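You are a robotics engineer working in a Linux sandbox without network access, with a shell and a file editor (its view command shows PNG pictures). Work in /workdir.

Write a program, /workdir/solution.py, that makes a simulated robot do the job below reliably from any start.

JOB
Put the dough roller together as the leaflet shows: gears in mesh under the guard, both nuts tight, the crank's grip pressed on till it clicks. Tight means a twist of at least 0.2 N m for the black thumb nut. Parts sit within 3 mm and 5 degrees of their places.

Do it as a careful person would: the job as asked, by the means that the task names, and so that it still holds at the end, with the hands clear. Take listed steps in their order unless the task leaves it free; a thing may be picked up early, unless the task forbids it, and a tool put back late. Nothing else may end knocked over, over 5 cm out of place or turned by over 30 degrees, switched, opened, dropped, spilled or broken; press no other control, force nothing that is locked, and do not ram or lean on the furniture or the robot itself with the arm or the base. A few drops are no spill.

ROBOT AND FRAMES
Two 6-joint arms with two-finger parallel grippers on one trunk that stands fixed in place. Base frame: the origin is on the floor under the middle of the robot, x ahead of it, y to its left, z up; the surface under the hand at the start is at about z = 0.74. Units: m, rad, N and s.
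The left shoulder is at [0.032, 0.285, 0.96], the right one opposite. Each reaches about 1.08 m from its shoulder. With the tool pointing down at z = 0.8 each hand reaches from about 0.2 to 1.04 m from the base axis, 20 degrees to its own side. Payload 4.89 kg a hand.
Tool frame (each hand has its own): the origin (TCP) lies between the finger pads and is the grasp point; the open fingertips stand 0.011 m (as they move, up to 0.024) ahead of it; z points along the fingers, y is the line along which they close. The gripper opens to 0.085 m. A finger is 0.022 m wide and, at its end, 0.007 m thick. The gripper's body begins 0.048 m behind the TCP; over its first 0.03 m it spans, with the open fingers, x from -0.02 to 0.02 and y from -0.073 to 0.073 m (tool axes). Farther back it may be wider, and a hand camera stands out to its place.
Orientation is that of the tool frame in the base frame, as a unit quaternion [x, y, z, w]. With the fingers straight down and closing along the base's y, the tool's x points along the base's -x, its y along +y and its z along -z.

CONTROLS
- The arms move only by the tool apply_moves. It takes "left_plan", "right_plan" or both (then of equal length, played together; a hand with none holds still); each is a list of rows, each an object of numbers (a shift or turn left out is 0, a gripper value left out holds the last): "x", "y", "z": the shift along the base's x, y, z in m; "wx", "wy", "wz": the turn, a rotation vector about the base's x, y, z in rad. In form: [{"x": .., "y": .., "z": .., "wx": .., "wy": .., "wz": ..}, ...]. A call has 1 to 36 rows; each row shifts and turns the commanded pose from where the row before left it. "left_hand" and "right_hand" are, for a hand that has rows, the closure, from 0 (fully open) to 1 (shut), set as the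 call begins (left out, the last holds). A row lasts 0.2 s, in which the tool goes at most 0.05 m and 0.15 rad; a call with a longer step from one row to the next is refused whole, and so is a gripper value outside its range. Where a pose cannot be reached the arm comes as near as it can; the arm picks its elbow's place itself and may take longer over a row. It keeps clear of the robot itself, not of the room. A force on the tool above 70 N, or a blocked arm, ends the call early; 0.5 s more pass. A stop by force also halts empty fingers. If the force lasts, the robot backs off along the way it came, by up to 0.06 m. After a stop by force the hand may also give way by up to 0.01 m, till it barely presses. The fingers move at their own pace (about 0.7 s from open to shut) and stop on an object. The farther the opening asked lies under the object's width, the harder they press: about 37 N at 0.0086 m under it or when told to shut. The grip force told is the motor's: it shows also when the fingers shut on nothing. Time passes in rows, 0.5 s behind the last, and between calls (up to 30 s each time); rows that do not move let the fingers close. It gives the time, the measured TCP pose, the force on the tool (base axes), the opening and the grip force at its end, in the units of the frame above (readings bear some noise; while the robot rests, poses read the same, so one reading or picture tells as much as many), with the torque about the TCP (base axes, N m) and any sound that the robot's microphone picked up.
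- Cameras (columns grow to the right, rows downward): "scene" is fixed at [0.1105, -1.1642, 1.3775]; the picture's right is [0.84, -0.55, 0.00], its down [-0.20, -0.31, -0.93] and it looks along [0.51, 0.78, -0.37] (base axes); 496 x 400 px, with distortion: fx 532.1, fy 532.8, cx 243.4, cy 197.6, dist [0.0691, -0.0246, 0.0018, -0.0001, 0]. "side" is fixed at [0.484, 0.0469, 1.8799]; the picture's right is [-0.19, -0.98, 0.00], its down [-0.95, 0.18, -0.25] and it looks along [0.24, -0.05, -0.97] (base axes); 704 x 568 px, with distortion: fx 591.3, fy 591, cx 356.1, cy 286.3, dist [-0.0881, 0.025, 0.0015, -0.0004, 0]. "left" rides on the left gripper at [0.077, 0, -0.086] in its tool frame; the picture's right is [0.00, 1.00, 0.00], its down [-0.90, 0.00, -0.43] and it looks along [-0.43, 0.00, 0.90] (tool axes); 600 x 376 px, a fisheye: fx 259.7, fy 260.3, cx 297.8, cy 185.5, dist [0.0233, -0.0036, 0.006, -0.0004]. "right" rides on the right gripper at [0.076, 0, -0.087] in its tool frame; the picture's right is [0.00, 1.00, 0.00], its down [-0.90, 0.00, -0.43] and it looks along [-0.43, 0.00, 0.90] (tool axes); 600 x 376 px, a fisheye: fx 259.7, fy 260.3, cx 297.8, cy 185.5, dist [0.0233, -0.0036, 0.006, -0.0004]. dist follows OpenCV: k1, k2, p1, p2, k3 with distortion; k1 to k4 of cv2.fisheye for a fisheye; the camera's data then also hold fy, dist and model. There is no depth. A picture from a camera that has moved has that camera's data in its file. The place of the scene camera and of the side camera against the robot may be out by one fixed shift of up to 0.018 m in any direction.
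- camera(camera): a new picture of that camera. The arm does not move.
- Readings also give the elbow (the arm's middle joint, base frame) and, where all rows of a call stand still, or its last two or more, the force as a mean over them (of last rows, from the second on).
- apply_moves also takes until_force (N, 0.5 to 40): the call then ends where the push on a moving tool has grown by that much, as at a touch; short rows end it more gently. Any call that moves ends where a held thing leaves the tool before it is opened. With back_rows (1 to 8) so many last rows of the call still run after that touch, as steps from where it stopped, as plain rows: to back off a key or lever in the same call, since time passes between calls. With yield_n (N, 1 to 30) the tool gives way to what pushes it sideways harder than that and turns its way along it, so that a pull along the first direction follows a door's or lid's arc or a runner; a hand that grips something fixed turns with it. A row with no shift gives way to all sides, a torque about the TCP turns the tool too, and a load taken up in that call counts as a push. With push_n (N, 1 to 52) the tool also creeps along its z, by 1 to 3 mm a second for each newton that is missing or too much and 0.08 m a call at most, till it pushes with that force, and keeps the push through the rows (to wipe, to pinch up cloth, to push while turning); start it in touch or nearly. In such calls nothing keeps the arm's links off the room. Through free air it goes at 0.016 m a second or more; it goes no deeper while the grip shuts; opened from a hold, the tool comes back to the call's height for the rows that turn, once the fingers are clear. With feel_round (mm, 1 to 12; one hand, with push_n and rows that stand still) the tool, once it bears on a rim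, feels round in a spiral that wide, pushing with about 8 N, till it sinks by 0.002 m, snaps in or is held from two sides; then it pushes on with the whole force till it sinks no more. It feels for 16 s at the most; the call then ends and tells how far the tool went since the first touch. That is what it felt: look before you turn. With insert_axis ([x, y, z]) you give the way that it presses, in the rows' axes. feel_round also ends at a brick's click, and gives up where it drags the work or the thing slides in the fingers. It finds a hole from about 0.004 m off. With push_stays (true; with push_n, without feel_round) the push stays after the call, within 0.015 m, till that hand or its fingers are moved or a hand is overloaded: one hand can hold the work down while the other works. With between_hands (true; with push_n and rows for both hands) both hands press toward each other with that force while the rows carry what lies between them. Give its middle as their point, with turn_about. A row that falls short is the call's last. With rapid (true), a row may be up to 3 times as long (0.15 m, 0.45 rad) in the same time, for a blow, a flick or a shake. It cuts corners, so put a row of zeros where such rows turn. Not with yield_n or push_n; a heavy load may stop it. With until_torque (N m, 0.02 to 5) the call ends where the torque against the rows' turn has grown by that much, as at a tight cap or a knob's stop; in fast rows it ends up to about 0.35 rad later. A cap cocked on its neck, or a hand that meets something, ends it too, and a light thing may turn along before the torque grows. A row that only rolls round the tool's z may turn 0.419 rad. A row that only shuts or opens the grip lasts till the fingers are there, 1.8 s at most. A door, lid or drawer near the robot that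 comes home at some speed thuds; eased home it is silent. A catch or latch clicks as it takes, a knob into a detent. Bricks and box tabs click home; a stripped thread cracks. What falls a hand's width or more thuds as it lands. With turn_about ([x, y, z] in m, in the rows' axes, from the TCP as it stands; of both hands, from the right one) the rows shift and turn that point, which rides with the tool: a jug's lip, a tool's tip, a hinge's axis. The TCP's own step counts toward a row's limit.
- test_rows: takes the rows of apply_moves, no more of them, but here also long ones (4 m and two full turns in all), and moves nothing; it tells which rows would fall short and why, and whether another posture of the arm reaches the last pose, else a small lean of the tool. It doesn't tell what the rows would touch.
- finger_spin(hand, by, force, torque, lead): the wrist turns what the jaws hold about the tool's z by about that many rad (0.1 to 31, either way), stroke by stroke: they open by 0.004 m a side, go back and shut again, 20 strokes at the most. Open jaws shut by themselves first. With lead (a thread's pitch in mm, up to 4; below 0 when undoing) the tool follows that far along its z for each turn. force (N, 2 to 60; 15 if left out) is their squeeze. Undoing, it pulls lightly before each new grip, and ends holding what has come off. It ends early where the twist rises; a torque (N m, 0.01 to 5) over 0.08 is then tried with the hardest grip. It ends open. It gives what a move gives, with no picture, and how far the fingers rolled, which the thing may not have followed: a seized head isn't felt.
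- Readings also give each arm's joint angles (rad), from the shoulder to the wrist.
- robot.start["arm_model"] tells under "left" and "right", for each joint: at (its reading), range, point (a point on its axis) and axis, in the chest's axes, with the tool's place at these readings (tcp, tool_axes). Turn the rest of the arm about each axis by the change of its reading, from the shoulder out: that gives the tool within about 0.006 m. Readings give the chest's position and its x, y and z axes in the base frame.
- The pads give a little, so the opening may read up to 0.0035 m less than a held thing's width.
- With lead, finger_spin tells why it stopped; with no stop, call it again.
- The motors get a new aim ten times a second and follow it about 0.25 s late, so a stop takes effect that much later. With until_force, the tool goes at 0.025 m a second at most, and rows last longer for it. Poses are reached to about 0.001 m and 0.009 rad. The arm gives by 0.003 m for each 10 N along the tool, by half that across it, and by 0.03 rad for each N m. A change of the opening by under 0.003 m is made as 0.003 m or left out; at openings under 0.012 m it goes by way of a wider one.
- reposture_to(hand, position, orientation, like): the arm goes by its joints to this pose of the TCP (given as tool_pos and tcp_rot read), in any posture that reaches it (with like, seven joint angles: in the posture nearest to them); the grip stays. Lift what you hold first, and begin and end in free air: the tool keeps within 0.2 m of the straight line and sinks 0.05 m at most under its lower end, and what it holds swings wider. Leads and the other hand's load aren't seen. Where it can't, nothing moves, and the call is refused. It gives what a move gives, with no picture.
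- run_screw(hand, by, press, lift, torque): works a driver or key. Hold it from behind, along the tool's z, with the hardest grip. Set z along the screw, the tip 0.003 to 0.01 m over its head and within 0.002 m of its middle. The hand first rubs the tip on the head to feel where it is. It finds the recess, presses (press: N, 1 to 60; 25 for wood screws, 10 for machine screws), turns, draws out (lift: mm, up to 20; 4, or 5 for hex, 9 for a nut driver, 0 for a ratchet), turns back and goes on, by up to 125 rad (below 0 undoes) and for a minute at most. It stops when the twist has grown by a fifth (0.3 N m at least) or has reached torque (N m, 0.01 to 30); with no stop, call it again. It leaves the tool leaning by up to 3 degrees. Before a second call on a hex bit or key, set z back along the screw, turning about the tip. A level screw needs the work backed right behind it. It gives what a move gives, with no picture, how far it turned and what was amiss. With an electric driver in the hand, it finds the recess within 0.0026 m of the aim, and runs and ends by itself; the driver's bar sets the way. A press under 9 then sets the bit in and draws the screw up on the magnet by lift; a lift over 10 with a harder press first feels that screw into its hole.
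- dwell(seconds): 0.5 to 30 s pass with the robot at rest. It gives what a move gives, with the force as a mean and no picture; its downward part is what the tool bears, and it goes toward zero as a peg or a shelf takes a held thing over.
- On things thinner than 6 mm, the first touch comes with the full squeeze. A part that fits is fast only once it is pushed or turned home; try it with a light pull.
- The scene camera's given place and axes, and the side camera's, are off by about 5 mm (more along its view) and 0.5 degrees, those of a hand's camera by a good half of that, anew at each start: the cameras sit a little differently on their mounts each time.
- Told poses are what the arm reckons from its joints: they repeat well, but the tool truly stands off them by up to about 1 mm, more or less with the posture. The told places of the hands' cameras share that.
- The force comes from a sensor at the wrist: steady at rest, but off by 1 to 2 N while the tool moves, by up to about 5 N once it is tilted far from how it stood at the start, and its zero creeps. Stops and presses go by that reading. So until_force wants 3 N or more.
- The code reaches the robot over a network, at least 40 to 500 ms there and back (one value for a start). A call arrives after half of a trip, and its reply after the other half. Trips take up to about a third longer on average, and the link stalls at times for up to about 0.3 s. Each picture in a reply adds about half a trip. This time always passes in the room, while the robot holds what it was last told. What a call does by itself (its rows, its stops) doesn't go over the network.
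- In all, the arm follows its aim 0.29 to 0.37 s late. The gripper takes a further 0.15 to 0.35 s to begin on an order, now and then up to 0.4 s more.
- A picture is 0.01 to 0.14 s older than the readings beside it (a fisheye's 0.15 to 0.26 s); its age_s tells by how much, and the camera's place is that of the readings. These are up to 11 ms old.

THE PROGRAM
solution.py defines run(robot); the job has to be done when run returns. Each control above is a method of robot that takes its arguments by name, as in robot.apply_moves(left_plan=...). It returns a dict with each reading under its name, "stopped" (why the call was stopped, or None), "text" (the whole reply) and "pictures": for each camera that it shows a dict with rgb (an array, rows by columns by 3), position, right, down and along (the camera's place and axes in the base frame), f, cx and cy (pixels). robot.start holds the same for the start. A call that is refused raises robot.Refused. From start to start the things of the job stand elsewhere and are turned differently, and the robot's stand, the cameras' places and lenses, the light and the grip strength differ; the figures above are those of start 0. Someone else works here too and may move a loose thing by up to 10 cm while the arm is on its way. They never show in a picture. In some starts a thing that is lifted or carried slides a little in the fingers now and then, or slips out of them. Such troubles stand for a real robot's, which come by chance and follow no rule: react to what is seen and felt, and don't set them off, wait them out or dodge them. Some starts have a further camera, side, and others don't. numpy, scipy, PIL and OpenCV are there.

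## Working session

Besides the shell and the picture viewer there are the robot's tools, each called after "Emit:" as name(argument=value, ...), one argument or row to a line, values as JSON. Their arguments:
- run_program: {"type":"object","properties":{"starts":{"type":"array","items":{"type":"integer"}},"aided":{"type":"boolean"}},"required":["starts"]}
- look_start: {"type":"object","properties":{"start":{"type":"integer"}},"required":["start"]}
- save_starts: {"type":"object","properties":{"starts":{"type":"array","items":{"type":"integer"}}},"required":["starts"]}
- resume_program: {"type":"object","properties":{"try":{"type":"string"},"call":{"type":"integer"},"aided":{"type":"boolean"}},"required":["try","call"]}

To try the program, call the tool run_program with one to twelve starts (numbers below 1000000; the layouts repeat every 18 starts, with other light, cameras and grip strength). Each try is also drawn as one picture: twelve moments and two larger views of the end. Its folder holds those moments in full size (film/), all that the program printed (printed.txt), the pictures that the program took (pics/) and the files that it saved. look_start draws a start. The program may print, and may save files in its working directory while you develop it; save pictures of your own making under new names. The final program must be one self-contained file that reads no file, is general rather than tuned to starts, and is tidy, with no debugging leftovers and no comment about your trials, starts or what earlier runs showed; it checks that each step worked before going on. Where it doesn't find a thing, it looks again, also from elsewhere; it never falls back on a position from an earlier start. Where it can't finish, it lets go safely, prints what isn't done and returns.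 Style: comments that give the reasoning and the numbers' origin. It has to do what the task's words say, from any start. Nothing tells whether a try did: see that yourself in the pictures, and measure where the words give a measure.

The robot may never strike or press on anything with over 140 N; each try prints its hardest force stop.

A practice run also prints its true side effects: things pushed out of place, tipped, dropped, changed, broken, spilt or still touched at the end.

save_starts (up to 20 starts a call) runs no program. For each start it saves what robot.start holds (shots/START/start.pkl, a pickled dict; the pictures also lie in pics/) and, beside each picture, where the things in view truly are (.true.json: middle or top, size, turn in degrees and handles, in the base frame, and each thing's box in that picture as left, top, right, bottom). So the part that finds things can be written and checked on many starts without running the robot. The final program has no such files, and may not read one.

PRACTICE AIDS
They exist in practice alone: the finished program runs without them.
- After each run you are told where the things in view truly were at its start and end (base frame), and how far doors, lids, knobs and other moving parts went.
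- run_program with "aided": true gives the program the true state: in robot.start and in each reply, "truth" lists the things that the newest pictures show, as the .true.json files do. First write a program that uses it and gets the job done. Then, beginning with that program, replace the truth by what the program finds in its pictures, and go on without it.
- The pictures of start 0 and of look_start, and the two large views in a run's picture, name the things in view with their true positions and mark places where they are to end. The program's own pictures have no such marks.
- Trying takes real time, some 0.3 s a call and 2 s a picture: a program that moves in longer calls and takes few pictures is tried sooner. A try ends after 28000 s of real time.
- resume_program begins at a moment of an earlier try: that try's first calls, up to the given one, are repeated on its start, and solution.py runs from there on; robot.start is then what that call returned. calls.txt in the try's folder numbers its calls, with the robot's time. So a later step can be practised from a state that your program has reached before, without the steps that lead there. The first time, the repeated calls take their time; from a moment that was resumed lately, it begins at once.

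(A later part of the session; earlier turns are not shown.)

```bash
cd /workdir; cat src/e_parts.py src/f_kinds.py
```

```text
# ---------------------------------------------------------------------------------------------
# The parts. All sizes (mm) were measured by fitting these shapes to close-up pictures.
# The frame's origin is on the table midway between the posts; its x runs to the gears' end.
# ---------------------------------------------------------------------------------------------

BASE_TOP, LEDGE, POST_TOP, STUD_TOP, PLATE_TOP = 14.0, 104.0, 166.0, 186.5, 174.0
POST_X, STUD_Y = 82.0, 20.0
DRIVE_AXIS, TOP_AXIS = 97.5, 133.0
HUB_FACE, CRANK_THROW, CRANK_THICKNESS = -94.0, 68.0, 9.0


def notched(side, seat, top, half_width, chamfer, x0, x1):
    """One side of a shaft's seat: a wall with a chamfered lip and a bevel at its foot."""
    wall = [(6.4, seat), (half_width, seat), (half_width, top), (6.4 + chamfer, top), (6.4, top - chamfer)]
    bevel = [(6.4, seat), (3.0, seat), (6.4, seat + 3.4)]
    return [prism([(side * y, z) for y, z in section], x0, x1, "x") for section in (wall, bevel)]


def frame_shape():
    solids = [prism(rounded(-97.8, 129.8, -94.9, 94.9, 11.5), 0, BASE_TOP + 0.1),
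              box(98.6, 113.6, -23.9, 23.9, BASE_TOP + 0.1, 28.3),
              box(118.9, 124.2, -20, 20, BASE_TOP + 0.1, 28.3)]
    for s in (1, -1):
        x0, x1 = s * 75.4, s * 88.6
        solids += [box(x0, x1, -27.85, 27.85, BASE_TOP + 0.1, 91.3),
                   lathe([(POST_TOP, 3), (STUD_TOP - 1, 3), (STUD_TOP, 2)], (s * POST_X, -s * STUD_Y), creases=(2,))]
        for t in (1, -1):
            prong = [(12.1, LEDGE), (27.85, LEDGE), (27.85, POST_TOP), (14.1, POST_TOP), (12.1, POST_TOP - 2)]
            solids += [prism([(t * y, z) for y, z in prong], x0, x1, "x"),
                       lathe([(BASE_TOP, 4.9), (26, 4.9), (29, 3.1)], (s * 45, t * 60), creases=(0, 1)),
                       *notched(t, 91.3, LEDGE, 27.85, 2, x0, x1)]
    return Shape(solids, step=3)


def roller_shape(drive):
    """Along x as in the frame. A tooth points along z; so does a flat of the drive roller's hexagon."""
    solids = [lathe([(-71.6, 15.9), (-70.7, 16.9), (70.7, 16.9), (71.6, 15.9)], axis="x", creases=(1, 2)),
              lathe([(71.6, 6), (96.9, 6)], axis="x"),
              lathe([(HUB_FACE if drive else -92.3, 6), (-71.6, 6)], axis="x"),
              lathe([(96.9, 14), (106.9, 14)], axis="x", creases=())]
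    if drive:
        corner = np.arange(6) * np.pi / 3
        solids.append(prism(5.8 * np.c_[np.cos(corner), np.sin(corner)], -114, HUB_FACE, "x"))
    tooth = np.array([(13.5, -2.6), (17, -2.3), (20.2, -0.7), (20.2, 0.7), (17, 2.3), (13.5, 2.6)])
    solids += [prism(tooth @ turn(EZ, 30 * k)[:2, :2], 96.9, 106.9, "x") for k in range(12)]
    return Shape(solids, step=2.5)


def block_shape(height, seat=None):
    solids = [box(-10.45, 10.45, -11.25, 11.25, 0, seat or height)]
    for t in (1, -1):
        solids += [box(s * 7.55, s * 10.45, t * 11.25, t * 17.15, 0, height) for s in (1, -1)]
        if seat:
            solids += notched(t, seat, height, 11.25, 2.6, -10.45, 10.45)
    return Shape(solids, step=1.5)


def guard_shape():
    """Open below and toward -x."""
    return Shape([box(7.5, 10.5, -27.4, 27.4, 0, 146), box(-10.5, 7.5, -24.4, 24.4, 143, 146),
                  box(-10.5, 7.5, 24.4, 27.4, 0, 146), box(-10.5, 7.5, -27.4, -24.4, 0, 146)], step=3)


def plate_shape():
    return Shape([prism(rounded(-91.9, 91.9, -28, 28, 4), 0, 8)],
                 [ring(radius, z, (s * POST_X, -s * STUD_Y)) for s in (1, -1) for z, radius in ((8, 3.4), (0, 4.5))],
                 step=2.5)


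def nut_shape():
    return Shape([lathe([(5, 12.95), (14.4, 12.95)]), lathe([(0, 7.8), (5, 7.8)], creases=(0,))],
                 [ring(3.5, 14.4), ring(4.0, 0)], step=1.5)


def dough_table_shape():
    return Shape([box(-64.9, 64.9, -26, 26, 0, 3), box(-64.9, 64.9, -26, 26, 95.5, 98.5),
                  box(64.9, 68.9, -26, 26, 0, 116), box(-68.9, -64.9, -26, 26, 0, 116)],
                 [ring(5.4, z, (s * 45, 0)) for s in (1, -1) for z in (0, 3)], step=3)


def crank_shape():
    """The hub's socket opens toward -z; the arm runs along x."""
    return Shape([lathe([(0, 11.95), (21.8, 11.95), (22.6, 11.15)], creases=(0, 1)),
                  box(10, 61.5, -7, 7, 0, 8.8), lathe([(0, 9), (8.8, 9)], (CRANK_THROW, 0)),
                  lathe([(8.8, 4), (38.7, 4), (39.7, 3)], (CRANK_THROW, 0), creases=(0, 2))], step=1.5)


def grip_shape():
    """The bore opens toward -z."""
    return Shape([lathe([(0, 8.95), (32, 11.45), (49.8, 11.45), (55.9, 7.85)])], [ring(4.3, 0)], step=1.5)


def rack_shape():
    """The board under the rollers, which lie along its x."""
    chocks = [box(x - 5, x + 5, y - 20, y + 20, 8, 17) for x in (-50, 50) for y in (-36, 36)]
    return Shape([box(-75, 75, -65, 65, 0, 8)] + chocks, step=5)


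def plate_board_shape():
    """The board under the top plate, with two battens, and a holder at its +x end."""
    battens = [box(x - 6, x + 6, -27, 27, 8, 15.5) for x in (-105, 15)]
    return Shape([box(-150, 150, -33, 33, 0, 8), box(97, 127, -23, 23, 8, 28)] + battens, step=5)


def leaflet_shape():
    """A card that leans back along +x on a foot. It is cut into strips, so that boxes fit it closely."""
    def strip(low, high):
        return prism([(z * 0.525 + x, z) for x, z in ((0, low), (3, low), (3, high), (0, high))], -210, 210, "y")
    return Shape([strip(33 * k, 33 * k + 33) for k in range(8)] + [box(3, 190, -210, 210, 0, 3)], step=12)


class Kind:
    """A sort of thing: its shape, its colours, the ways it can lie, and its symmetries."""

    def __init__(self, name, shape, colour, downs=(-EZ,), turns=(np.eye(4),), perch=None, gold_from=None):
        self.name, self.shape, self.turns = name, shape, np.array(turns)
        # Poses on a level surface, with the middle over the origin; the usual one comes first.
        self.rests = [self._resting(unit(down)) for down in downs]
        self.first_rest = self.rests[0] if perch is None else shift(*(-shape.middle[:2]), perch * MM)
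        inner = self._inner_points()
        golden = inner[:, 0] > (np.inf if gold_from is None else gold_from * MM)
        self.patches = [(colour, inner[~golden])] + [("gold", inner[golden])] * bool(golden.any())
        self.grasps, self.widths, self.grasp_costs = np.zeros((0, 4, 4)), np.zeros(0), np.zeros(0)
        self.spheres = self._cover()

    def _resting(self, down):
        tilt = turn(unit(np.cross(down, -EZ)) if down[2] < 0.99 else EX, np.degrees(np.arccos(-down[2])))
        x, y, _ = apply(tilt, self.shape.middle)
        return shift(-x, -y, -apply(tilt, self.shape.corners)[:, 2].min()) @ tilt

    def footing(self, T):
        """The height of the surface that the thing would rest on at T."""
        return apply(T, self.shape.corners)[:, 2].min()

    def nearest_turn(self, T, like):
        """T under the symmetry that brings it nearest to the other pose."""
        poses = T @ self.turns
        return poses[np.einsum("nij,ij->n", poses[:, :3, :3], like[:3, :3]).argmax()]

    def alike(self, A, B):
        distance, angle = gap_between(self.nearest_turn(A, B), B)
        return distance < 6 * MM and angle < 20

    def _inner_points(self):
        """Points spread through the solids: wherever they are seen from, they show the surface."""
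        random = np.random.default_rng(0)
        total = sum(np.prod(half) for _, half in self.shape.boxes)
        points = np.concatenate([middle + half * random.uniform(-0.8, 0.8, (int(150 * np.prod(half) / total), 3))
                                 for middle, half in self.shape.boxes])
        return points[self.shape.distance(points) < 0]

    def _cover(self):
        """Small spheres over the surface, by which a carried thing is kept clear of the others."""
        points = np.r_[self.shape.corners, self.shape.edges[:, :3], self.shape.outline(np.ones(3))[0]]
        cell = max(0.008, self.shape.radius / 6)
        points = points[np.unique(np.round(points / cell), axis=0, return_index=True)[1]]
        return np.c_[points, np.full(len(points), 2 * MM)]

    def pinch(self, point, across, width, bites, toward=-EZ, leans=range(-180, 180, 15), cost=0.0):
        """Adds the grasps that close across the given direction on a point (mm), with the fingertips
        each of the bites (mm) past it, leaning every way that leaves the hand clear of the part."""
        body = Obstacles(-1, [(self.shape, np.eye(4))])
        spheres = hand_spheres((width + 10) * MM)
        for lean, bite, side in itertools.product(leans, bites, (1, -1)):
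            z = apply(turn(across, lean), toward)
            tcp = np.array(point) * MM + z * (bite * MM - finger_lead(width * MM))
            grasp = pose(axes_from(z, side * np.array(across)), tcp)
            if body.clearance(placed(grasp, spheres)) > 0.5 * MM or self.name.endswith("roller"):
                self.grasps = np.r_[self.grasps, [grasp]]
                self.widths = np.r_[self.widths, width * MM]
                self.grasp_costs = np.r_[self.grasp_costs, cost + 0.12 * (max(bites) - bite)]


def spun(axis, count):
    return [turn(axis, 360 * k / count) for k in range(count)]


class Kinds:
    """All kinds. Grasp widths are the measured sizes; bites keep the fingertips off the neighbours."""

    def __init__(self):
        sides = (-EZ, EX, EY, EZ)
        self.frame = Kind("frame", frame_shape(), "blue")
        self.leaflet = Kind("leaflet", leaflet_shape(), "pale")
        self.rack = Kind("rollers' rack", rack_shape(), "wood")
        self.board = Kind("plate's board", plate_board_shape(), "wood")
        # On the table a roller lies on its gear and its body's far end, at a slope of 0.9 degrees.
        lying = [(-0.016, 0, -1)]
        self.drive = Kind("drive roller", roller_shape(True), "pale", lying, spun(EX, 6), 28.8, gold_from=96)
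        self.top = Kind("top roller", roller_shape(False), "pale", lying, spun(EX, 12), 28.8, gold_from=96)
        self.bronze = Kind("bronze block", block_shape(35.4, 22.8), "gold", sides, spun(EZ, 2))
        self.keeper = Kind("keeper", block_shape(25), "dark", sides[:3],
                           spun(EZ, 2) + [shift(z=25 * MM) @ turn(axis, 180) for axis in (EX, EY)])
        self.guard = Kind("guard", guard_shape(), "red", (-EZ, -EX, EX, EY, -EY))
        self.plate = Kind("top plate", plate_shape(), "pale", turns=spun(EZ, 2), perch=15.5)
        self.nut = Kind("thumb nut", nut_shape(), "dark", (-EZ, EZ, EX), spun(EZ, 24))
        self.table = Kind("dough table", dough_table_shape(), "pale", (-EZ, EY, EZ, EX), spun(EZ, 2))
        self.crank = Kind("crank", crank_shape(), "pale", (-EZ, (0.044, 1, 0), (0.044, -1, 0)))
        # The grip lies on its cone, whose flank slopes by 2.5 in 32.
        self.grip = Kind("crank grip", grip_shape(), "brown", ((32, 0, -2.5), -EZ, EZ), spun(EZ, 24))
        self._add_grasps()

    def _add_grasps(self):
        for roller, roll in itertools.product((self.drive, self.top), np.arange(-30, 31, 7.5)):
            # The gear draws the centre of mass about 12 mm toward its end.
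            roller.pinch((12, 0, 0), turn(EX, roll)[:3, 1], 33.8, [9], -turn(EX, roll)[:3, 2], range(-45, 46, 15))
        for block, height in ((self.bronze, 35.4), (self.keeper, 25)):
            block.pinch((0, 0, height - 6), EX, 20.9, [1, 3, 6, 10], leans=range(-60, 61, 15))
            block.pinch((0, 0, height / 2), EX, 20.9, [3, 8], cost=1)
            block.pinch((0, 0, height / 2), EY, 34.3, [0, 5], cost=1)
        self.guard.pinch((0, 0, 134), EY, 54.8, [0, 6, 12], leans=range(-90, 91, 15))
        self.guard.pinch((0, 0, 80), EY, 54.8, [2, 6], cost=1)
        self.guard.pinch((0, 0, 134), EX, 21, [6, 12], leans=range(-90, 91, 15), cost=2)
        self.plate.pinch((0, 0, 4), EY, 56, [0, 2.5, 5, 8], leans=range(-45, 46, 15))
        self.nut.pinch((0, 0, 9.7), EY, 25.9, [0, 2.5, 5])
        for x in (-66.9, 66.9):
            self.table.pinch((x, 0, 108), EX, 4, [2, 5, 8], leans=range(-45, 46, 15))
            for y in (-17, 17):
                self.table.pinch((x, y, 60), EX, 4, [8], cost=2)
        self.crank.pinch((0, 0, 13), EY, 23.9, [1, 4, 8, 11], leans=range(-60, 61, 15))
        self.crank.pinch((CRANK_THROW, 0, 28), EX, 8, [1, 5], cost=2)
        self.grip.pinch((0, 0, 38), EY, 22.9, [3, 6, 9])
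```

```bash
cd /workdir; cat src/g_kin.py src/h_arms.py src/j_world.py
```

```text
# ---------------------------------------------------------------------------------------------
# The arms' geometry, and what they would hit. These functions take stacks of poses or joints.
# ---------------------------------------------------------------------------------------------

# Link lengths and the right arm's base as robot.start["arm_model"] gives them. The left arm is
# the right one's mirror image. Joints are counted without the dummy third reading.
UPPER_ARM, FOREARM, WRIST_SIDE, WRIST_DROP, HAND_LENGTH = 0.425, 0.392, 0.134, 0.100, 0.242
ARM_BASE = np.array([0.06, -0.42, 0.96])
MIRROR = {"left": np.diag([1.0, -1, 1, 1]), "right": np.eye(4)}
# Inside the true ranges by a margin, and clear of the straight elbow and the straight wrist,
# where small tool moves take large joint moves.
JOINT_LOW = np.array([-1.6, -1.4, 0.2, -1.05, 0.3, -2.98])
JOINT_HIGH = np.array([1.9, 1.8, 2.75, 4.6, np.pi - 0.3, 2.98])
# The hand camera's nominal place: 76 mm to the side, 86 mm back, pitched by 25.5 degrees.
CAMERA_ON_TOOL = shift(0.076, 0, -0.086) @ turn(EY, -25.5) @ turn(EZ, 90)
FULL_OPENING = 0.085
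DOWN = turn(EY, 180)


def dot(a, b):
    return (a * b).sum(-1, keepdims=True)


def arm_plane(heading):
    """The level directions along and across the plane in which the arm folds."""
    return np.cos(heading) * EX + np.sin(heading) * EY, np.cos(heading) * EY - np.sin(heading) * EX


def arm_points(hand, q):
    """The tool's pose, and the shoulder, elbow and wrist points of the links' centre lines."""
    heading, shoulder, fold, wrist_pitch, bend, roll = np.split(np.asarray(q), 6, -1)
    out, side = arm_plane(heading)
    pitch = shoulder + fold - wrist_pitch
    elbow = ARM_BASE + UPPER_ARM * (np.sin(shoulder) * out + np.cos(shoulder) * EZ)
    wrist = elbow + FOREARM * (np.sin(shoulder + fold) * out + np.cos(shoulder + fold) * EZ)
    drop, below = np.cos(pitch) * out - np.sin(pitch) * EZ, -np.sin(pitch) * out - np.cos(pitch) * EZ
    centre = wrist + WRIST_SIDE * side + WRIST_DROP * drop
    z = np.cos(bend) * side + np.sin(bend) * below
    across = np.sin(bend) * side - np.cos(bend) * below
    x, y = np.sin(roll) * across - np.cos(roll) * drop, np.cos(roll) * across + np.sin(roll) * drop
    tool = np.zeros((*heading.shape[:-1], 4, 4))
    tool[..., :3, :], tool[..., 3, 3] = np.stack([x, y, z, centre + HAND_LENGTH * z], -1), 1
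    points = np.stack([ARM_BASE + 0.138 * side, elbow + 0.138 * side, elbow, wrist, wrist - 0.02 * side,
                       wrist + WRIST_SIDE * side - 0.02 * drop, centre], -2)
    return MIRROR[hand] @ tool @ MIRROR[hand], apply(MIRROR[hand], points)


def tool_at(hand, q):
    return arm_points(hand, q)[0]


def joints_for(hand, tool):
    """The joints that put the tool there, elbow up and wrist as at the start; NaN if too far."""
    T = MIRROR[hand] @ tool @ MIRROR[hand]
    x, z = T[..., :3, 0], T[..., :3, 2]
    centre = T[..., :3, 3] - HAND_LENGTH * z - ARM_BASE
    with np.errstate(invalid="ignore"):
        span = np.hypot(centre[..., :1], centre[..., 1:2])
        heading = np.arctan2(centre[..., 1:2], centre[..., :1]) - np.arcsin(WRIST_SIDE / span)
        out, side = arm_plane(heading)
        pitch = np.arctan2(-dot(z, out), -z[..., 2:])
        drop, below = np.cos(pitch) * out - np.sin(pitch) * EZ, -np.sin(pitch) * out - np.cos(pitch) * EZ
        wrist = centre - WRIST_DROP * drop
        r, h = dot(wrist, out), wrist[..., 2:]
        fold = np.arccos((r * r + h * h - UPPER_ARM ** 2 - FOREARM ** 2) / (2 * UPPER_ARM * FOREARM))
    shoulder = np.arctan2(r, h) - np.arctan2(FOREARM * np.sin(fold), UPPER_ARM + FOREARM * np.cos(fold))
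    bend = np.arccos(np.clip(dot(z, side), -1, 1))
    roll = np.arctan2(dot(x, np.sin(bend) * side - np.cos(bend) * below), -dot(x, drop))
    return np.concatenate([heading, shoulder, fold, shoulder + fold - pitch, bend, roll], -1)


def strain(q):
    """0 for a comfortable posture, growing toward the joints' limits, infinite beyond them."""
    room = np.nan_to_num(np.minimum(q - JOINT_LOW, JOINT_HIGH - q), nan=-1.0)
    return np.where(room.min(-1) > 0, (np.maximum(0, 1 - room / 0.4) ** 2).sum(-1), np.inf)


def hand_spheres(opening):
    """Gripper, camera and last wrist link as spheres (x, y, z, radius) in the tool frame."""
    inner, tip = opening / MM / 2, finger_lead(opening) / MM
    rows = [(0, 0, z, 42) for z in range(-115, -250, -30)]
    rows += [(82, 0, -98, 26), (58, 0, -118, 15), (0, 0, -80, 20)]
    for s in (1, -1):
        rows += [(x, s * (inner + 3.7), z, 3.7) for x in (-7.3, 0, 7.3)
                 for z in np.linspace(tip - 33.8, tip - 3.7, 5)]
        rows += [(x, s * (inner + y), tip - 0.5, 0.5) for x in (-10.5, 10.5) for y in (0.5, 6.5)]
        rows += [(0, s * (inner + 9), tip - back, 6) for back in (25, 35)]
        rows += [(x, s * (inner + y), tip - back, 7.5) for x in (-6.5, 6.5) for y, back in ((16, 46), (25.5, 51))]
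        rows += [(x, s * (13 + t * (inner - 5.5)), -77.5 + t * (tip + 33), 6.5)
                 for x in (-13, 0, 13) for t in np.linspace(0, 1, 5)]
        rows += [(0, s * (55 + inner / 6), -64 - inner * 0.56, 14), (0, s * 35, -85, 20),
                 (0, s * (40 + inner * 0.6), -55 - inner * 0.2, 13)]
    return np.array(rows, float) * MM


def placed(T, spheres):
    centres = spheres[:, :3] @ np.swapaxes(T[..., :3, :3], -1, -2) + T[..., None, :3, 3]
    return np.concatenate([centres, np.broadcast_to(spheres[:, 3:], (*centres.shape[:-1], 1))], -1)


def link_spheres(points):
    """The arm's links as spheres, a few mm stouter than they look in the pictures."""
    links = [(0, 1, 0.065, 7), (2, 3, 0.05, 9), (4, 5, 0.046, 4), (5, 6, 0.046, 4)]
    centres = np.concatenate([np.linspace(points[..., a, :], points[..., b, :], count, axis=-2)
                              for a, b, _, count in links], -2)
    radii = np.concatenate([np.full((count, 1), radius) for _, _, radius, count in links])
    return np.concatenate([centres, np.broadcast_to(radii, (*centres.shape[:-1], 1))], -1)


def stout_spheres(hand, q):
    """A whole arm with its open hand, without the fingers' fine detail."""
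    tool, points = arm_points(hand, q)
    return np.concatenate([link_spheres(points), placed(tool, STOUT_HAND)], -2)


def sphere_gap(a, b):
    apart = np.linalg.norm(a[..., :, None, :3] - b[..., None, :, :3], axis=-1)
    return (apart - a[..., :, None, 3] - b[..., None, :, 3]).min()


STOUT_HAND = np.r_[[row for row in hand_spheres(0.05) if row[3] > 0.012], [(0, 0, -0.015, 0.04)]]


class Obstacles:
    """The table's plane, the boxes round the solids of (shape, pose) items, and the other arm."""

    # The robot keeps clear of itself and would stop short of a pose that comes nearer than this.
    ARM_GAP = 0.025
    # Clearances are told up to this much.
    RANGE = 0.06

    def __init__(self, floor, items, other_arm=None):
        self.floor, self.other_arm = floor, other_arm
        # One box far below keeps the arrays from being empty.
        frames, halves = [shift(z=-9)], [np.zeros(3)]
        for shape, T in items:
            frames += [T @ shift(*middle) for middle, _ in shape.boxes]
            halves += [half for _, half in shape.boxes]
        frames, self.halves = np.array(frames, np.float32), np.array(halves, np.float32)
        self.axes, self.middles = frames[:, :3, :3], frames[:, :3, 3]
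        self.extents = np.einsum("bij,bj->bi", np.abs(self.axes), self.halves)

    def clearance(self, spheres, floor=None):
        spheres = spheres.reshape(-1, 4).astype(np.float32)
        centres, radii = spheres[:, :3], spheres[:, 3]
        gap = min(self.RANGE, (centres[:, 2] - radii).min() - (self.floor if floor is None else floor))
        low, high = (centres - radii[:, None]).min(0), (centres + radii[:, None]).max(0)
        near = ((self.middles + self.extents > low - gap) & (self.middles - self.extents < high + gap)).all(1)
        if gap > 0 and near.any():
            axes = self.axes[near]
            offsets = centres @ np.concatenate(axes, 1) - np.einsum("bi,bij->bj", self.middles[near], axes).ravel()
            squares = np.maximum(np.abs(offsets) - self.halves[near].ravel(), 0) ** 2
            distances = np.sqrt((squares[:, 0::3] + squares[:, 1::3] + squares[:, 2::3]).min(1))
            gap = min(gap, (distances - radii).min())
        return gap

    def arm_clearance(self, hand, q):
        """The same for the links, which also have to spare the other arm and their own hand."""
        if not np.isfinite(strain(q)).all():
            return -1.0
        tool, points = arm_points(hand, q)
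        links, stout = link_spheres(points), placed(tool, STOUT_HAND)
        gap = min(self.clearance(links), sphere_gap(links[..., :12, :], stout))
        if self.other_arm is not None:
            gap = min(gap, sphere_gap(np.concatenate([links, stout], -2), self.other_arm) - self.ARM_GAP)
        return gap


# ---------------------------------------------------------------------------------------------
# Talking to the robot
# ---------------------------------------------------------------------------------------------

class Arms:
    """Moves the hands through absolute poses, and keeps the latest readings."""

    ROWS_PER_CALL = 36

    def __init__(self, robot):
        self.robot, self.reading = robot, robot.start
        self.aim = {hand: self.tool(hand) for hand in HANDS}
        self.sounds = []
        # How each camera sits on its hand as told (a mean, as single readings are rounded),
        # and the correction to that, which World.calibrate measures.
        self.told_mounts = {hand: [] for hand in HANDS}
        self.mounts = {hand: np.eye(4) for hand in HANDS}

    def tool(self, hand):
        return pose(Rotation.from_quat(self.reading[hand + "_tcp_rot"]).as_matrix(), self.reading[hand + "_tool_pos"])

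    def joints(self, hand):
        q = joints_for(hand, self.tool(hand))
        return q if np.isfinite(q).all() else np.delete(self.reading[hand + "_joint angles"], 2)

    def opening(self, hand):
        return self.reading[hand + "_grip_width"]

    def force(self, hand):
        return np.array(self.reading[hand + "_wrist_force"])

    def call(self, control, hands, **arguments):
        """Runs a control that moves these hands; tells why it stopped, or None."""
        try:
            self.reading = getattr(self.robot, control)(**arguments)
        except self.robot.Refused as refusal:
            raise Setback(f"the robot refused: {refusal}") from refusal
        if self.reading.get("heard"):
            self.sounds.append(str(self.reading["heard"]))
        for hand in hands:
            # A stop, and any control that steers by itself, leaves the aim at the measured pose.
            if self.reading["stopped"] or control != "apply_moves":
                self.aim[hand] = self.tool(hand)
        return self.reading["stopped"]

    def follow(self, paths, rest=2, **options):
        """Plays a list of poses for each hand, then rests so many rows, as the arm runs late."""
        paths = {hand: [*path, *[path[-1]] * rest] for hand, path in paths.items()}
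        for first in range(0, max(map(len, paths.values())), self.ROWS_PER_CALL):
            plans, ends = {}, {}
            for hand, path in paths.items():
                part = [self.aim[hand], *path[first:first + self.ROWS_PER_CALL]]
                plans[hand + "_plan"] = [dict(zip(("x", "y", "z", "wx", "wy", "wz"), map(float, twist_between(a, b))))
                                         for a, b in zip(part, part[1:])]
                ends[hand] = part[-1]
            stopped = self.call("apply_moves", paths, **plans, **options)
            if stopped:
                return stopped
            self.aim.update(ends)
        return None

    def slide(self, hand, goal, step=0.025, **options):
        return self.follow({hand: line_between(self.aim[hand], goal, step)}, **options)

    def settle(self, hand, goal, lever=0.0):
        """Reaches goal as exactly as the arm can, for a point that far ahead of the TCP.

        The arm ignores errors under 1 mm and 0.009 rad, but follows a larger step well. So the
        goal is approached from just beyond those bounds, and what is still missing is added."""
        aside = goal @ shift(z=-3 * MM) @ turn(EZ, 1.5)
        for _ in range(3):
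            stopped = self.follow({hand: [*line_between(self.aim[hand], aside, 0.02), goal]})
            if stopped:
                return stopped
            miss = twist_between(goal, self.tool(hand))
            if np.linalg.norm(miss[:3] + np.cross(miss[3:], lever * goal[:3, 2])) < 0.45 * MM:
                break
            self.aim[hand] = self.tool(hand)
        return None

    def set_opening(self, openings):
        closures = {hand + "_hand": float(np.clip(1 - width / FULL_OPENING, 0, 1)) for hand, width in openings.items()}
        return self.follow({hand: [self.aim[hand]] for hand in openings}, rest=3, **closures)

    def look(self, hand):
        picture = self.robot.camera(camera=hand)["pictures"][hand]
        view = View(hand, picture, self.mounts, opening=self.opening(hand))
        self.told_mounts[hand].append(twist_between(CAMERA_ON_TOOL, inverse(self.tool(hand)) @ view.told))
        view.tool = view.told @ inverse(twisted(CAMERA_ON_TOOL, np.median(self.told_mounts[hand], 0)))
        return view


# ---------------------------------------------------------------------------------------------
# What is where
# ---------------------------------------------------------------------------------------------

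class Thing:
    def __init__(self, kind, T, quality=1.0):
        self.kind, self.pose, self.quality = kind, T, quality
        # Its pose in the frame's axes, once it has been fitted.
        self.seat = None

    @property
    def middle(self):
        return apply(self.pose, self.kind.shape.middle)


class World:
    """The things on the table, as last seen."""

    # The robot's description gives the table's height; the calibration makes it exact.
    NOMINAL_FLOOR = 0.74
    # All that the arms can reach of the table, from (x, y) to (x, y).
    AREA = (0.15, -0.8), (1.15, 0.85)

    def __init__(self):
        self.kinds, self.things, self.floor = Kinds(), [], self.NOMINAL_FLOOR
        # Until the leaflet, the tallest thing, is found, it may be anywhere.
        self.unseen = [(Shape([box(250, 1300, -1000, 1000, 0, 275)], step=500), shift(z=self.floor))]

    def all(self, kind):
        return [thing for thing in self.things if thing.kind is kind]

    def one(self, kind):
        return self.all(kind)[0]

    @property
    def frame(self):
        return self.one(self.kinds.frame)

    def items(self, *without):
        return [(thing.kind.shape, thing.pose) for thing in self.things if thing not in without]

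    def move_frame(self, T):
        self.frame.pose = T
        for thing in self.things:
            if thing.seat is not None:
                thing.pose = T @ thing.seat

    def search(self, kind, overhead, rests, count, without=(), hints=()):
        """Things of this kind that are not yet known, as the views show them, the best first."""
        others = self.items(*without)
        solid = [(thing.kind.shape, inverse(thing.pose)) for thing in self.things if thing not in without]

        def free(points):
            gaps = [shape.distance(apply(back, points)) for shape, back in solid]
            return np.min(gaps + [np.ones(len(points))], 0) > 0.6 * np.ptp(kind.shape.corners, axis=0).min() / 2

        proposals = [found for rest in rests for found in overhead.proposals(kind, rest, count, free)]
        proposals = sorted(proposals, key=lambda found: -found[0])[:count] + [(1.0, T) for T in hints]
        ranked = []
        for score, T in proposals:
            views = best_views(kind, T, overhead.views, others, 5)
            T, quality, _ = refine(kind, T, views, others, 12 if kind.shape.radius > 0.2 else 8, rests)
            ranked.append((quality * np.sqrt(score), Thing(kind, T, quality)))
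        things = []
        for _, thing in sorted(ranked, key=lambda pair: -pair[0]):
            if all(np.linalg.norm(thing.middle - better.middle) > 0.02 for better in things):
                things.append(thing)
        return things
```

```bash
cd /workdir; cat src/i_find.py src/k_mover.py
```

```text
# ---------------------------------------------------------------------------------------------
# Finding things by outline and colour
# ---------------------------------------------------------------------------------------------

def ramp(value, zero, one):
    return np.clip((value - zero) / (one - zero), 0, 1)


def colour_match(colour, rgb, table):
    """How well pixels match a colour, from 0 to 1. Colours are logarithms of ratios to the table's
    own, which takes out exposure and cast; the bounds enclose what the parts were seen to span."""
    red, light, blue = np.moveaxis(np.log(rgb + 8) - np.log(table + 8), -1, 0)
    red, blue = red - light, blue - light
    cool = blue - red
    if colour == "blue":
        return ramp(cool, 0.25, 0.5)
    if colour == "red":
        return ramp(red, 0.22, 0.38) * ramp(blue, -0.35, -0.2)
    if colour == "gold":
        return ramp(blue, -0.12, -0.3) * ramp(light, 0.1, -0.1)
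    if colour == "brown":
        return ramp(red, 0.04, 0.13) * ramp(red, 0.5, 0.38) * ramp(blue, -0.32, -0.2) * ramp(light, -0.25, -0.5)
    if colour == "dark":
        return ramp(light, -0.2, -0.5) * ramp(cool, -0.05, 0.05) * ramp(cool, 0.5, 0.35)
    if colour == "table":
        return ramp(np.abs(cool), 0.11, 0.05) * ramp(light, -0.5, -0.3)
    if colour == "wood":
        return ramp(cool, -0.06, -0.16) * ramp(light, -0.7, -0.4)
    # Steel and white plastic are just a little cooler than the table, or blown out.
    cooler = np.maximum(ramp(cool, -0.03, 0.08), 0.7 * ramp(rgb.min(-1), 235, 250))
    return cooler * ramp(cool, 0.45, 0.3) * ramp(light, -1.0, -0.6)


class Overhead:
    """What the views show on level planes, as if seen from straight above, in cells of 3 mm."""

    CELL, LAYER, DIRECTIONS = 3 * MM, 8 * MM, 8

    def __init__(self, views, floor, low, high):
        self.views, self.floor, self.low = views, floor, np.array(low)
        self.size = 8 * np.ceil((np.array(high) - low) / self.CELL / 8).astype(int)
        self.maps = {}

    def _warp(self, view, layer):
        """The view's pixels under each cell and their weights, worked out for every eighth cell."""
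        x, y = np.meshgrid(*(self.low[k] + self.CELL * (np.arange(0, self.size[k], 8) + 3.5) for k in (0, 1)),
                           indexing="ij")
        points = np.stack([x, y, 0 * x + self.floor + layer * self.LAYER], -1)
        sight = points - view.camera[:3, 3]
        slant = (sight[..., :2] ** 2).sum(-1) / sight[..., 2] ** 2
        weight = view.worth * np.exp(-slant) / (sight ** 2).sum(-1) * (sight @ view.camera[:3, 2] > 0)
        pixels, weight = (cv2.resize(a.astype(np.float32), tuple(map(int, self.size[::-1])))
                          for a in (view.project(points), weight))
        return pixels, weight * cv2.remap(view.open_pixels, pixels, None, cv2.INTER_NEAREST)

    def _blend(self, layer, measure):
        total, weights = 0, 1e-3
        for view in self.views:
            pixels, weight = self._warp(view, layer)
            if weight.max() > 0:
                total, weights = total + measure(view, pixels) * weight[..., None], weights + weight
        return total / weights[..., None] if np.ndim(total) else np.zeros((*self.size, 2), np.float32)

    @staticmethod
    def _edge_field(view, pixels):
        """Gradients with doubled angles, so that both signs agree, and with their length capped."""
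        flat = cv2.remap(view.smooth, pixels, None, cv2.INTER_LINEAR)
        dx, dy = cv2.Sobel(flat, -1, 0, 1, scale=0.125), cv2.Sobel(flat, -1, 1, 0, scale=0.125)
        xx, yy, xy = (cv2.transform(p, np.ones((1, 3))) for p in (dx * dx, dy * dy, dx * dy))
        return np.dstack([xx - yy, 2 * xy]) / (xx + yy + 10.0 ** 2)[..., None]

    def evidence(self, layer, channel):
        """A map, from 0 to 255, of a colour (by name) or of edges (by their normal's direction)."""
        if (layer, channel) not in self.maps:
            if isinstance(channel, str):
                found = {channel: self._blend(layer, lambda view, pixels: cv2.remap(
                    view.colour(channel), pixels, None, cv2.INTER_LINEAR)[..., None])[..., 0]}
            else:
                field = self._blend(layer, self._edge_field)
                found = {k: 255 * cv2.dilate(field @ np.float32([np.cos(a), np.sin(a)]), np.ones((3, 3)))
                         for k, a in enumerate(np.arange(self.DIRECTIONS) * 2 * np.pi / self.DIRECTIONS)}
            self.maps.update({(layer, k): np.clip(v, 0, 255).astype(np.uint8) for k, v in found.items()})
        return self.maps[layer, channel]

    def _mean_evidence(self, points, channels):
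        """For each cell, the mean evidence at these points, taken from that cell."""
        total = np.zeros(self.size, np.uint16)
        for (i, j), z, channel in zip(np.round(points[:, :2] / self.CELL).astype(int), points[:, 2], channels):
            rows, columns = self.size
            source = self.evidence(int(round(z / self.LAYER)), channel)
            total[max(-i, 0):rows - max(i, 0), max(-j, 0):columns - max(j, 0)] += \
                source[max(i, 0):rows - max(-i, 0), max(j, 0):columns - max(-j, 0)]
        return total * np.float32(1 / 255 / len(points))

    def proposals(self, kind, rest, count, free):
        """The likeliest poses of a kind that lies this way, at cells whose middles pass free()."""
        eye = apply(inverse(rest), 0.7 * EZ)
        points, tangents = kind.shape.outline(eye)
        level = (np.abs(tangents @ rest[2, :3]) < 0.3) & ~kind.shape.hides(eye, points)
        points, tangents = (some(a[level], 60) for a in (points, tangents))
        patches = [(colour, apply(rest, some(inner, 20))) for colour, inner in kind.patches]
        for _, inner in patches:
            inner[:, 2] = np.round(inner[:, 2] / self.LAYER / 2) * self.LAYER * 2
        # Turns in steps that move the farthest point by two cells.
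        span = np.linalg.norm(apply(rest, points)[:, :2], axis=1).max()
        best, best_yaw = np.zeros(self.size, np.float32), np.zeros(self.size, np.float32)
        for yaw in np.linspace(0, 360, max(24, int(np.pi * span / self.CELL)), endpoint=False):
            T = turn(EZ, yaw) @ rest
            along = tangents @ T[:3, :3].T
            normals = np.round(np.arctan2(along[:, 0], -along[:, 1]) / np.pi * self.DIRECTIONS).astype(int)
            score = self._mean_evidence(apply(T, points), (normals % self.DIRECTIONS).tolist())
            for colour, inner in patches:
                score *= 0.15 + self._mean_evidence(apply(turn(EZ, yaw), inner), [colour] * len(inner))
            best_yaw[score > best] = yaw
            best = np.maximum(best, score)
        # Likenesses in the leaflet's print or on the next table have none of our table round them.
        around = (span + 0.02) * np.array([T[:3, 0] for T in spun(EZ, 16)])
        best *= 0.3 + 0.7 * ramp(self._mean_evidence(around, ["table"] * 16), 0.1, 0.45)
        cells = np.argwhere((best == cv2.dilate(best, np.ones((7, 7)))) & (best > 0.05))
        cells = cells[np.argsort(-best[tuple(cells.T)])][:400]
        spots = np.c_[self.low + cells * self.CELL, np.full(len(cells), self.floor)]
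        keep = free(spots + apply(rest, kind.shape.middle))
        return [(best[i, j], shift(*spot) @ turn(EZ, best_yaw[i, j]) @ rest)
                for (i, j), spot in zip(cells[keep][:count], spots[keep])]


def some(rows, count):
    return rows[np.linspace(0, len(rows) - 1, min(count, len(rows))).astype(int)]


def best_views(kind, T, views, others, count):
    """The views that show the most of a thing, and the largest."""
    points = apply(T, some(kind.patches[0][1], 20))
    worth = [view.worth * view.pixels_per_metre(points.mean(0)) ** 2 * view.free(points, others).mean()
             for view in views]
    return [views[k] for k in np.argsort(worth)[::-1][:count] if worth[k] > 0.1 * max(worth)]


def judge(kind, T, views, others):
    """How well the views bear out a kind at T, from 0 to 1, and the weight of the evidence.

    The weight grows with each edge sample that is found and shrinks with each that is missing,
    so it tells between two poses that look much alike."""
    support = np.concatenate([np.zeros(0)] + [edge_support(kind.shape, T, view, others) for view in views])
    shares = []
    for colour, points in kind.patches:
        points = apply(T, points)
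        matches = [view.sample(view.colour(colour), view.project(points[free])[None])[0] / 255
                   for view in views for free in [view.free(points, others)] if free.any()]
        shares += [np.concatenate(matches).mean()] if matches else []
    if len(support) < 8 or not shares:
        return 0.0, -1e3
    return support.mean() * np.sqrt(min(shares)), (support - 0.4).sum()


def flipped(kind, T, rests):
    """The other ways in which a thing could lie in the same box, of those that are allowed."""
    middle = shift(*kind.shape.middle)
    for axis in np.eye(3):
        flip = middle @ turn(axis, 180) @ inverse(middle)
        if not kind.alike(flip, np.eye(4)):
            for S, rest in itertools.product(kind.turns, rests):
                # The turn from the resting pose has to be one about the vertical, or nearly.
                tip = T @ flip @ S @ inverse(rest)
                if tip[2, 2] > np.cos(np.radians(12)):
                    x, y, _ = apply(T, kind.shape.middle)
                    yield pose(levelled(tip)[:3, :3], (x, y, kind.footing(T) - kind.footing(rest))) @ rest
                    break


def refine(kind, T, views, others, off, rests=(), free_height=False):
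    """Fits a thing that lies within off (mm) of T, also the other ways round that rests allow.
    Returns the best pose, its quality and by how much evidence it leads."""
    give = (off, off, *((2, 2, 2) if free_height else (0.2, 0.1, 0.1)), 8)
    reaches = [reach for reach in (12, 8, 5, 3) if reach <= off] + [2, 1]
    T = fit(kind.shape, T, views, others, give, reaches)
    rivals = [T] + [fit(kind.shape, U, views, others, give, reaches[-3:]) for U in flipped(kind, T, rests)]
    qualities, weights = np.array([judge(kind, U, views, others) for U in rivals]).T
    first = weights.argmax()
    lead = [weights[first] - w for U, w in zip(rivals, weights) if not kind.alike(U, rivals[first])]
    return rivals[first], qualities[first], min(lead, default=np.inf)


def calibrate(shape, T, views, others, mounts):
    """Fits the frame's pose and both cameras' mounts to many views of it; returns the pose.

    Each view may also be off by itself a little, as the told tool pose is by up to 1 mm."""
    sizes = [(8, 8, 2, 0.2, 0.2, 3)] + [(4, 4, 4, 0.3, 0.3, 0.3)] * 2 + [(0.4, 0.4, 0.4, 0.04, 0.04, 0.04)] * len(views)
    prior = (1.5 / (np.array(sizes) * np.repeat([MM, np.pi / 180], 3))).ravel() ** 2
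    total = np.zeros(len(prior))
    for count, reach in enumerate((9, 7, 5, 4, 3, 2, 2, 2)):
        if count % 3 == 0:
            edges = [view.visible_edges(shape, T, others) for view in views]
        blocks = []
        for k, (view, samples) in enumerate(zip(views, edges)):
            if len(samples[0]):
                points, rates, offsets, strength = view.edge_terms(T, samples, reach)
                rows = np.zeros((len(points), len(sizes), 6))
                rows[:, 0] = twist_rows(points, rates, T[:3, 3])
                rows[:, 1 + HANDS.index(view.name)] = rows[:, 3 + k] = \
                    -twist_rows(points, rates, view.camera[:3, 3]) @ np.kron(np.eye(2), view.camera[:3, :3])
                blocks.append(np.c_[rows.reshape(len(points), -1), offsets, strength])
        terms = np.concatenate(blocks)
        step, _ = robust_step(terms[:, :-2], *terms[:, -2:].T, max(0.5, reach / 3), prior, -total)
        total += step
        frame_step, *steps = step.reshape(-1, 6)
        T = twisted(T, frame_step)
        for hand, twist in zip(HANDS, steps):
            mounts[hand] = mounts[hand] @ twisted(np.eye(4), twist)
        for view, twist in zip(views, steps[2:]):
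            view.slack = view.slack @ twisted(np.eye(4), twist)
    return T


# ---------------------------------------------------------------------------------------------
# Getting about
# ---------------------------------------------------------------------------------------------

def raised(q, angle):
    """The posture with the shoulder drawn back and the tool's direction kept."""
    return q - angle * np.array([0, 1, 0, 1, 0, 0])


def joint_line(hand, a, b, step, swing):
    """Postures after a up to b, so close that the tool goes at most step (m) and swing (rad)."""
    count = 4
    while True:
        postures = np.linspace(a, b, count + 1)
        tools = tool_at(hand, postures)
        steps = np.linalg.norm(np.diff(tools[:, :3, 3], axis=0), axis=1)
        cosines = (np.einsum("nij,nij->n", tools[1:, :3, :3], tools[:-1, :3, :3]) - 1) / 2
        excess = max(steps.max() / step, np.arccos(min(1, cosines.min())) / swing)
        if excess <= 1:
            return postures[1:]
        count = int(count * excess) + 1


@functools.lru_cache
def viewpoints(distance, elevations):
    """Tool poses whose camera sees the origin 12 degrees above the picture's middle, past the fingers."""
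    return np.array([turn(EZ, azimuth) @ turn(EY, 90 + elevation) @ shift(z=-distance) @ turn(EZ, roll)
                     @ turn(EX, -12) @ inverse(CAMERA_ON_TOOL) for elevation in elevations
                     for azimuth in range(0, 360, 30) for roll in range(0, 360, 30)])


class Mover:
    """Takes the arms from pose to pose without touching anything."""

    # Long ways are gone this high over the table: above the guard, the tallest loose part,
    # in case somebody has put it elsewhere.
    TRAVEL_HEIGHT = 0.16
    MARGIN = 0.012
    PARKED = shift(0.3, -0.62, 1.2) @ DOWN

    def __init__(self, arms, world):
        self.arms, self.world = arms, world
        # For each hand, None or the thing that it holds and that thing's pose in the tool frame.
        self.loads = {hand: None for hand in HANDS}
        self.parked = joints_for("right", self.PARKED)

    def obstacles(self, hand, *without, other_at=None):
        """What this hand has to spare; the other arm counts where it is, or at the joints given."""
        held = [load[0] for load in self.loads.values() if load]
        other = OTHER[hand]
        other_arm = stout_spheres(other, self.arms.joints(other) if other_at is None else other_at)
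        return Obstacles(self.world.floor, self.world.items(*held, *without) + self.world.unseen, other_arm)

    def _spheres(self, hand):
        spheres = hand_spheres(self.arms.opening(hand))
        if self.loads[hand]:
            thing, in_hand = self.loads[hand]
            spheres = np.r_[spheres, placed(in_hand, thing.kind.spheres)]
        return spheres

    def route(self, hand, goal):
        """Postures to pass through on the way to the joints goal, with the goal as the last."""
        start, spheres, obstacles = self.arms.joints(hand), self._spheres(hand), self.obstacles(hand)
        ceiling = self.world.floor + self.TRAVEL_HEIGHT

        def room(postures):
            return min(obstacles.clearance(placed(tool_at(hand, postures), spheres)),
                       obstacles.arm_clearance(hand, postures))

        def lowest(postures):
            return placed(tool_at(hand, postures), spheres)[..., 2].min() - 0.004

        def clear(a, b):
            # Near an end that is itself close to something, it is enough not to come closer.
            margin = min([self.MARGIN] + [0.8 * room(end) for end in (a, b) if end is start or end is goal])
            postures = joint_line(hand, a, b, 0.015, 0.1)
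            return all(room(part) > margin for part in np.array_split(postures, len(postures) // 8 + 1))

        def aloft(q):
            return raised(q, next((angle for angle in np.arange(0, 0.9, 0.03) if lowest(raised(q, angle)) > ceiling), 0.9))

        distance, angle = gap_between(tool_at(hand, start), tool_at(hand, goal))
        if (distance < 0.06 and angle < 30 or lowest(np.linspace(start, goal, 12)) > ceiling) and clear(start, goal):
            return [goal]
        random = np.random.default_rng(0)
        tops = aloft(start), aloft(goal)
        for attempt in range(150):
            # First simply higher and higher, then with ever wider detours.
            spread = max(0, attempt - 5) / 150 * np.array([0.6, 0.6, 0.9, 0.9, 0.9, 1.5])
            vias = [raised(top, 0.08 * (attempt % 6)) + spread * random.normal(size=6) for top in tops]
            if np.isfinite(strain(np.array(vias))).all() and lowest(np.linspace(*vias, 12)) > ceiling - 0.01:
                if clear(start, vias[0]) and clear(vias[1], goal) and clear(*vias):
                    return [*vias, goal]
        raise Setback("there is no free way for the arm")

    def go(self, hand, goal, alone=True):
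        """Brings the tool to goal; the other arm makes room first, unless it is wanted where it is."""
        if alone:
            self.park(OTHER[hand])
        joints = joints_for(hand, goal)
        if not np.isfinite(strain(joints)):
            raise Setback("a pose is out of reach")
        # Rows stay under the robot's limits of 0.05 m and 0.15 rad; loads are carried more slowly.
        step = 0.035 if self.loads[hand] else 0.047
        path, last = [], self.arms.joints(hand)
        for posture in self.route(hand, joints):
            if np.abs(posture - last).max() > 1e-3:
                path += list(tool_at(hand, joint_line(hand, last, posture, step, 0.135)))
                path.append(path[-1])
            last = posture
        stopped = self.arms.follow({hand: path + [goal]}, rest=1)
        if stopped:
            raise Setback(stopped)

    def park(self, hand):
        if np.abs(self.arms.joints(hand) - self.parked).max() > 0.05:
            self.go(hand, tool_at(hand, self.parked), alone=False)

    def look_at(self, target, distance, elevations, hands=HANDS, unlike=(), through=(), alone=True):
        """A picture of a point from that far, if possible from other sides than the views in unlike.
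        The things in through may stand in the line of sight."""
        tools = moved(viewpoints(distance, elevations), target)
        cameras = tools @ CAMERA_ON_TOOL
        costs, postures = [], []
        for hand in hands:
            postures.append(joints_for(hand, tools))
            cost = strain(postures[-1]) + 0.15 * np.nan_to_num(np.abs(postures[-1] - self.arms.joints(hand))).sum(1)
            for view in unlike:
                same_side = unit(cameras[:, :3, 3] - target) @ unit(view.camera[:3, 3] - target)
                same_roll = cameras[:, :3, 0] @ view.camera[:3, 0]
                cost += 3 * np.exp(4 * (same_side - 1)) + 1.5 * np.exp(1.5 * (same_roll - 1))
            costs.append(cost + 1.5 * (1 + tools[:, 2, 2]))
        blockers = [(shape, inverse(T)) for shape, T in self.world.items(*through)]
        obstacles = [self.obstacles(hand, other_at=self.parked if alone else None) for hand in hands]
        for k, n in zip(*np.unravel_index(np.argsort(costs, axis=None), np.shape(costs))):
            if not np.isfinite(costs[k][n]):
                break
            hand, spheres = hands[k], placed(tools[n], self._spheres(hands[k]))
            if (spheres[:, 2].min() > self.world.floor + self.TRAVEL_HEIGHT
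                    and min(obstacles[k].clearance(spheres), obstacles[k].arm_clearance(hand, postures[k][n])) > 0.03
                    and not any(shape.hides(apply(back, cameras[n, :3, 3]), apply(back, [target]), 0.005)[0]
                                for shape, back in blockers)):
                self.go(hand, tools[n], alone)
                return self.arms.look(hand)
        if distance > 0.5:
            raise Setback("no camera can be brought to look there")
        return self.look_at(target, distance + 0.06, elevations, hands, unlike, through, alone)
```

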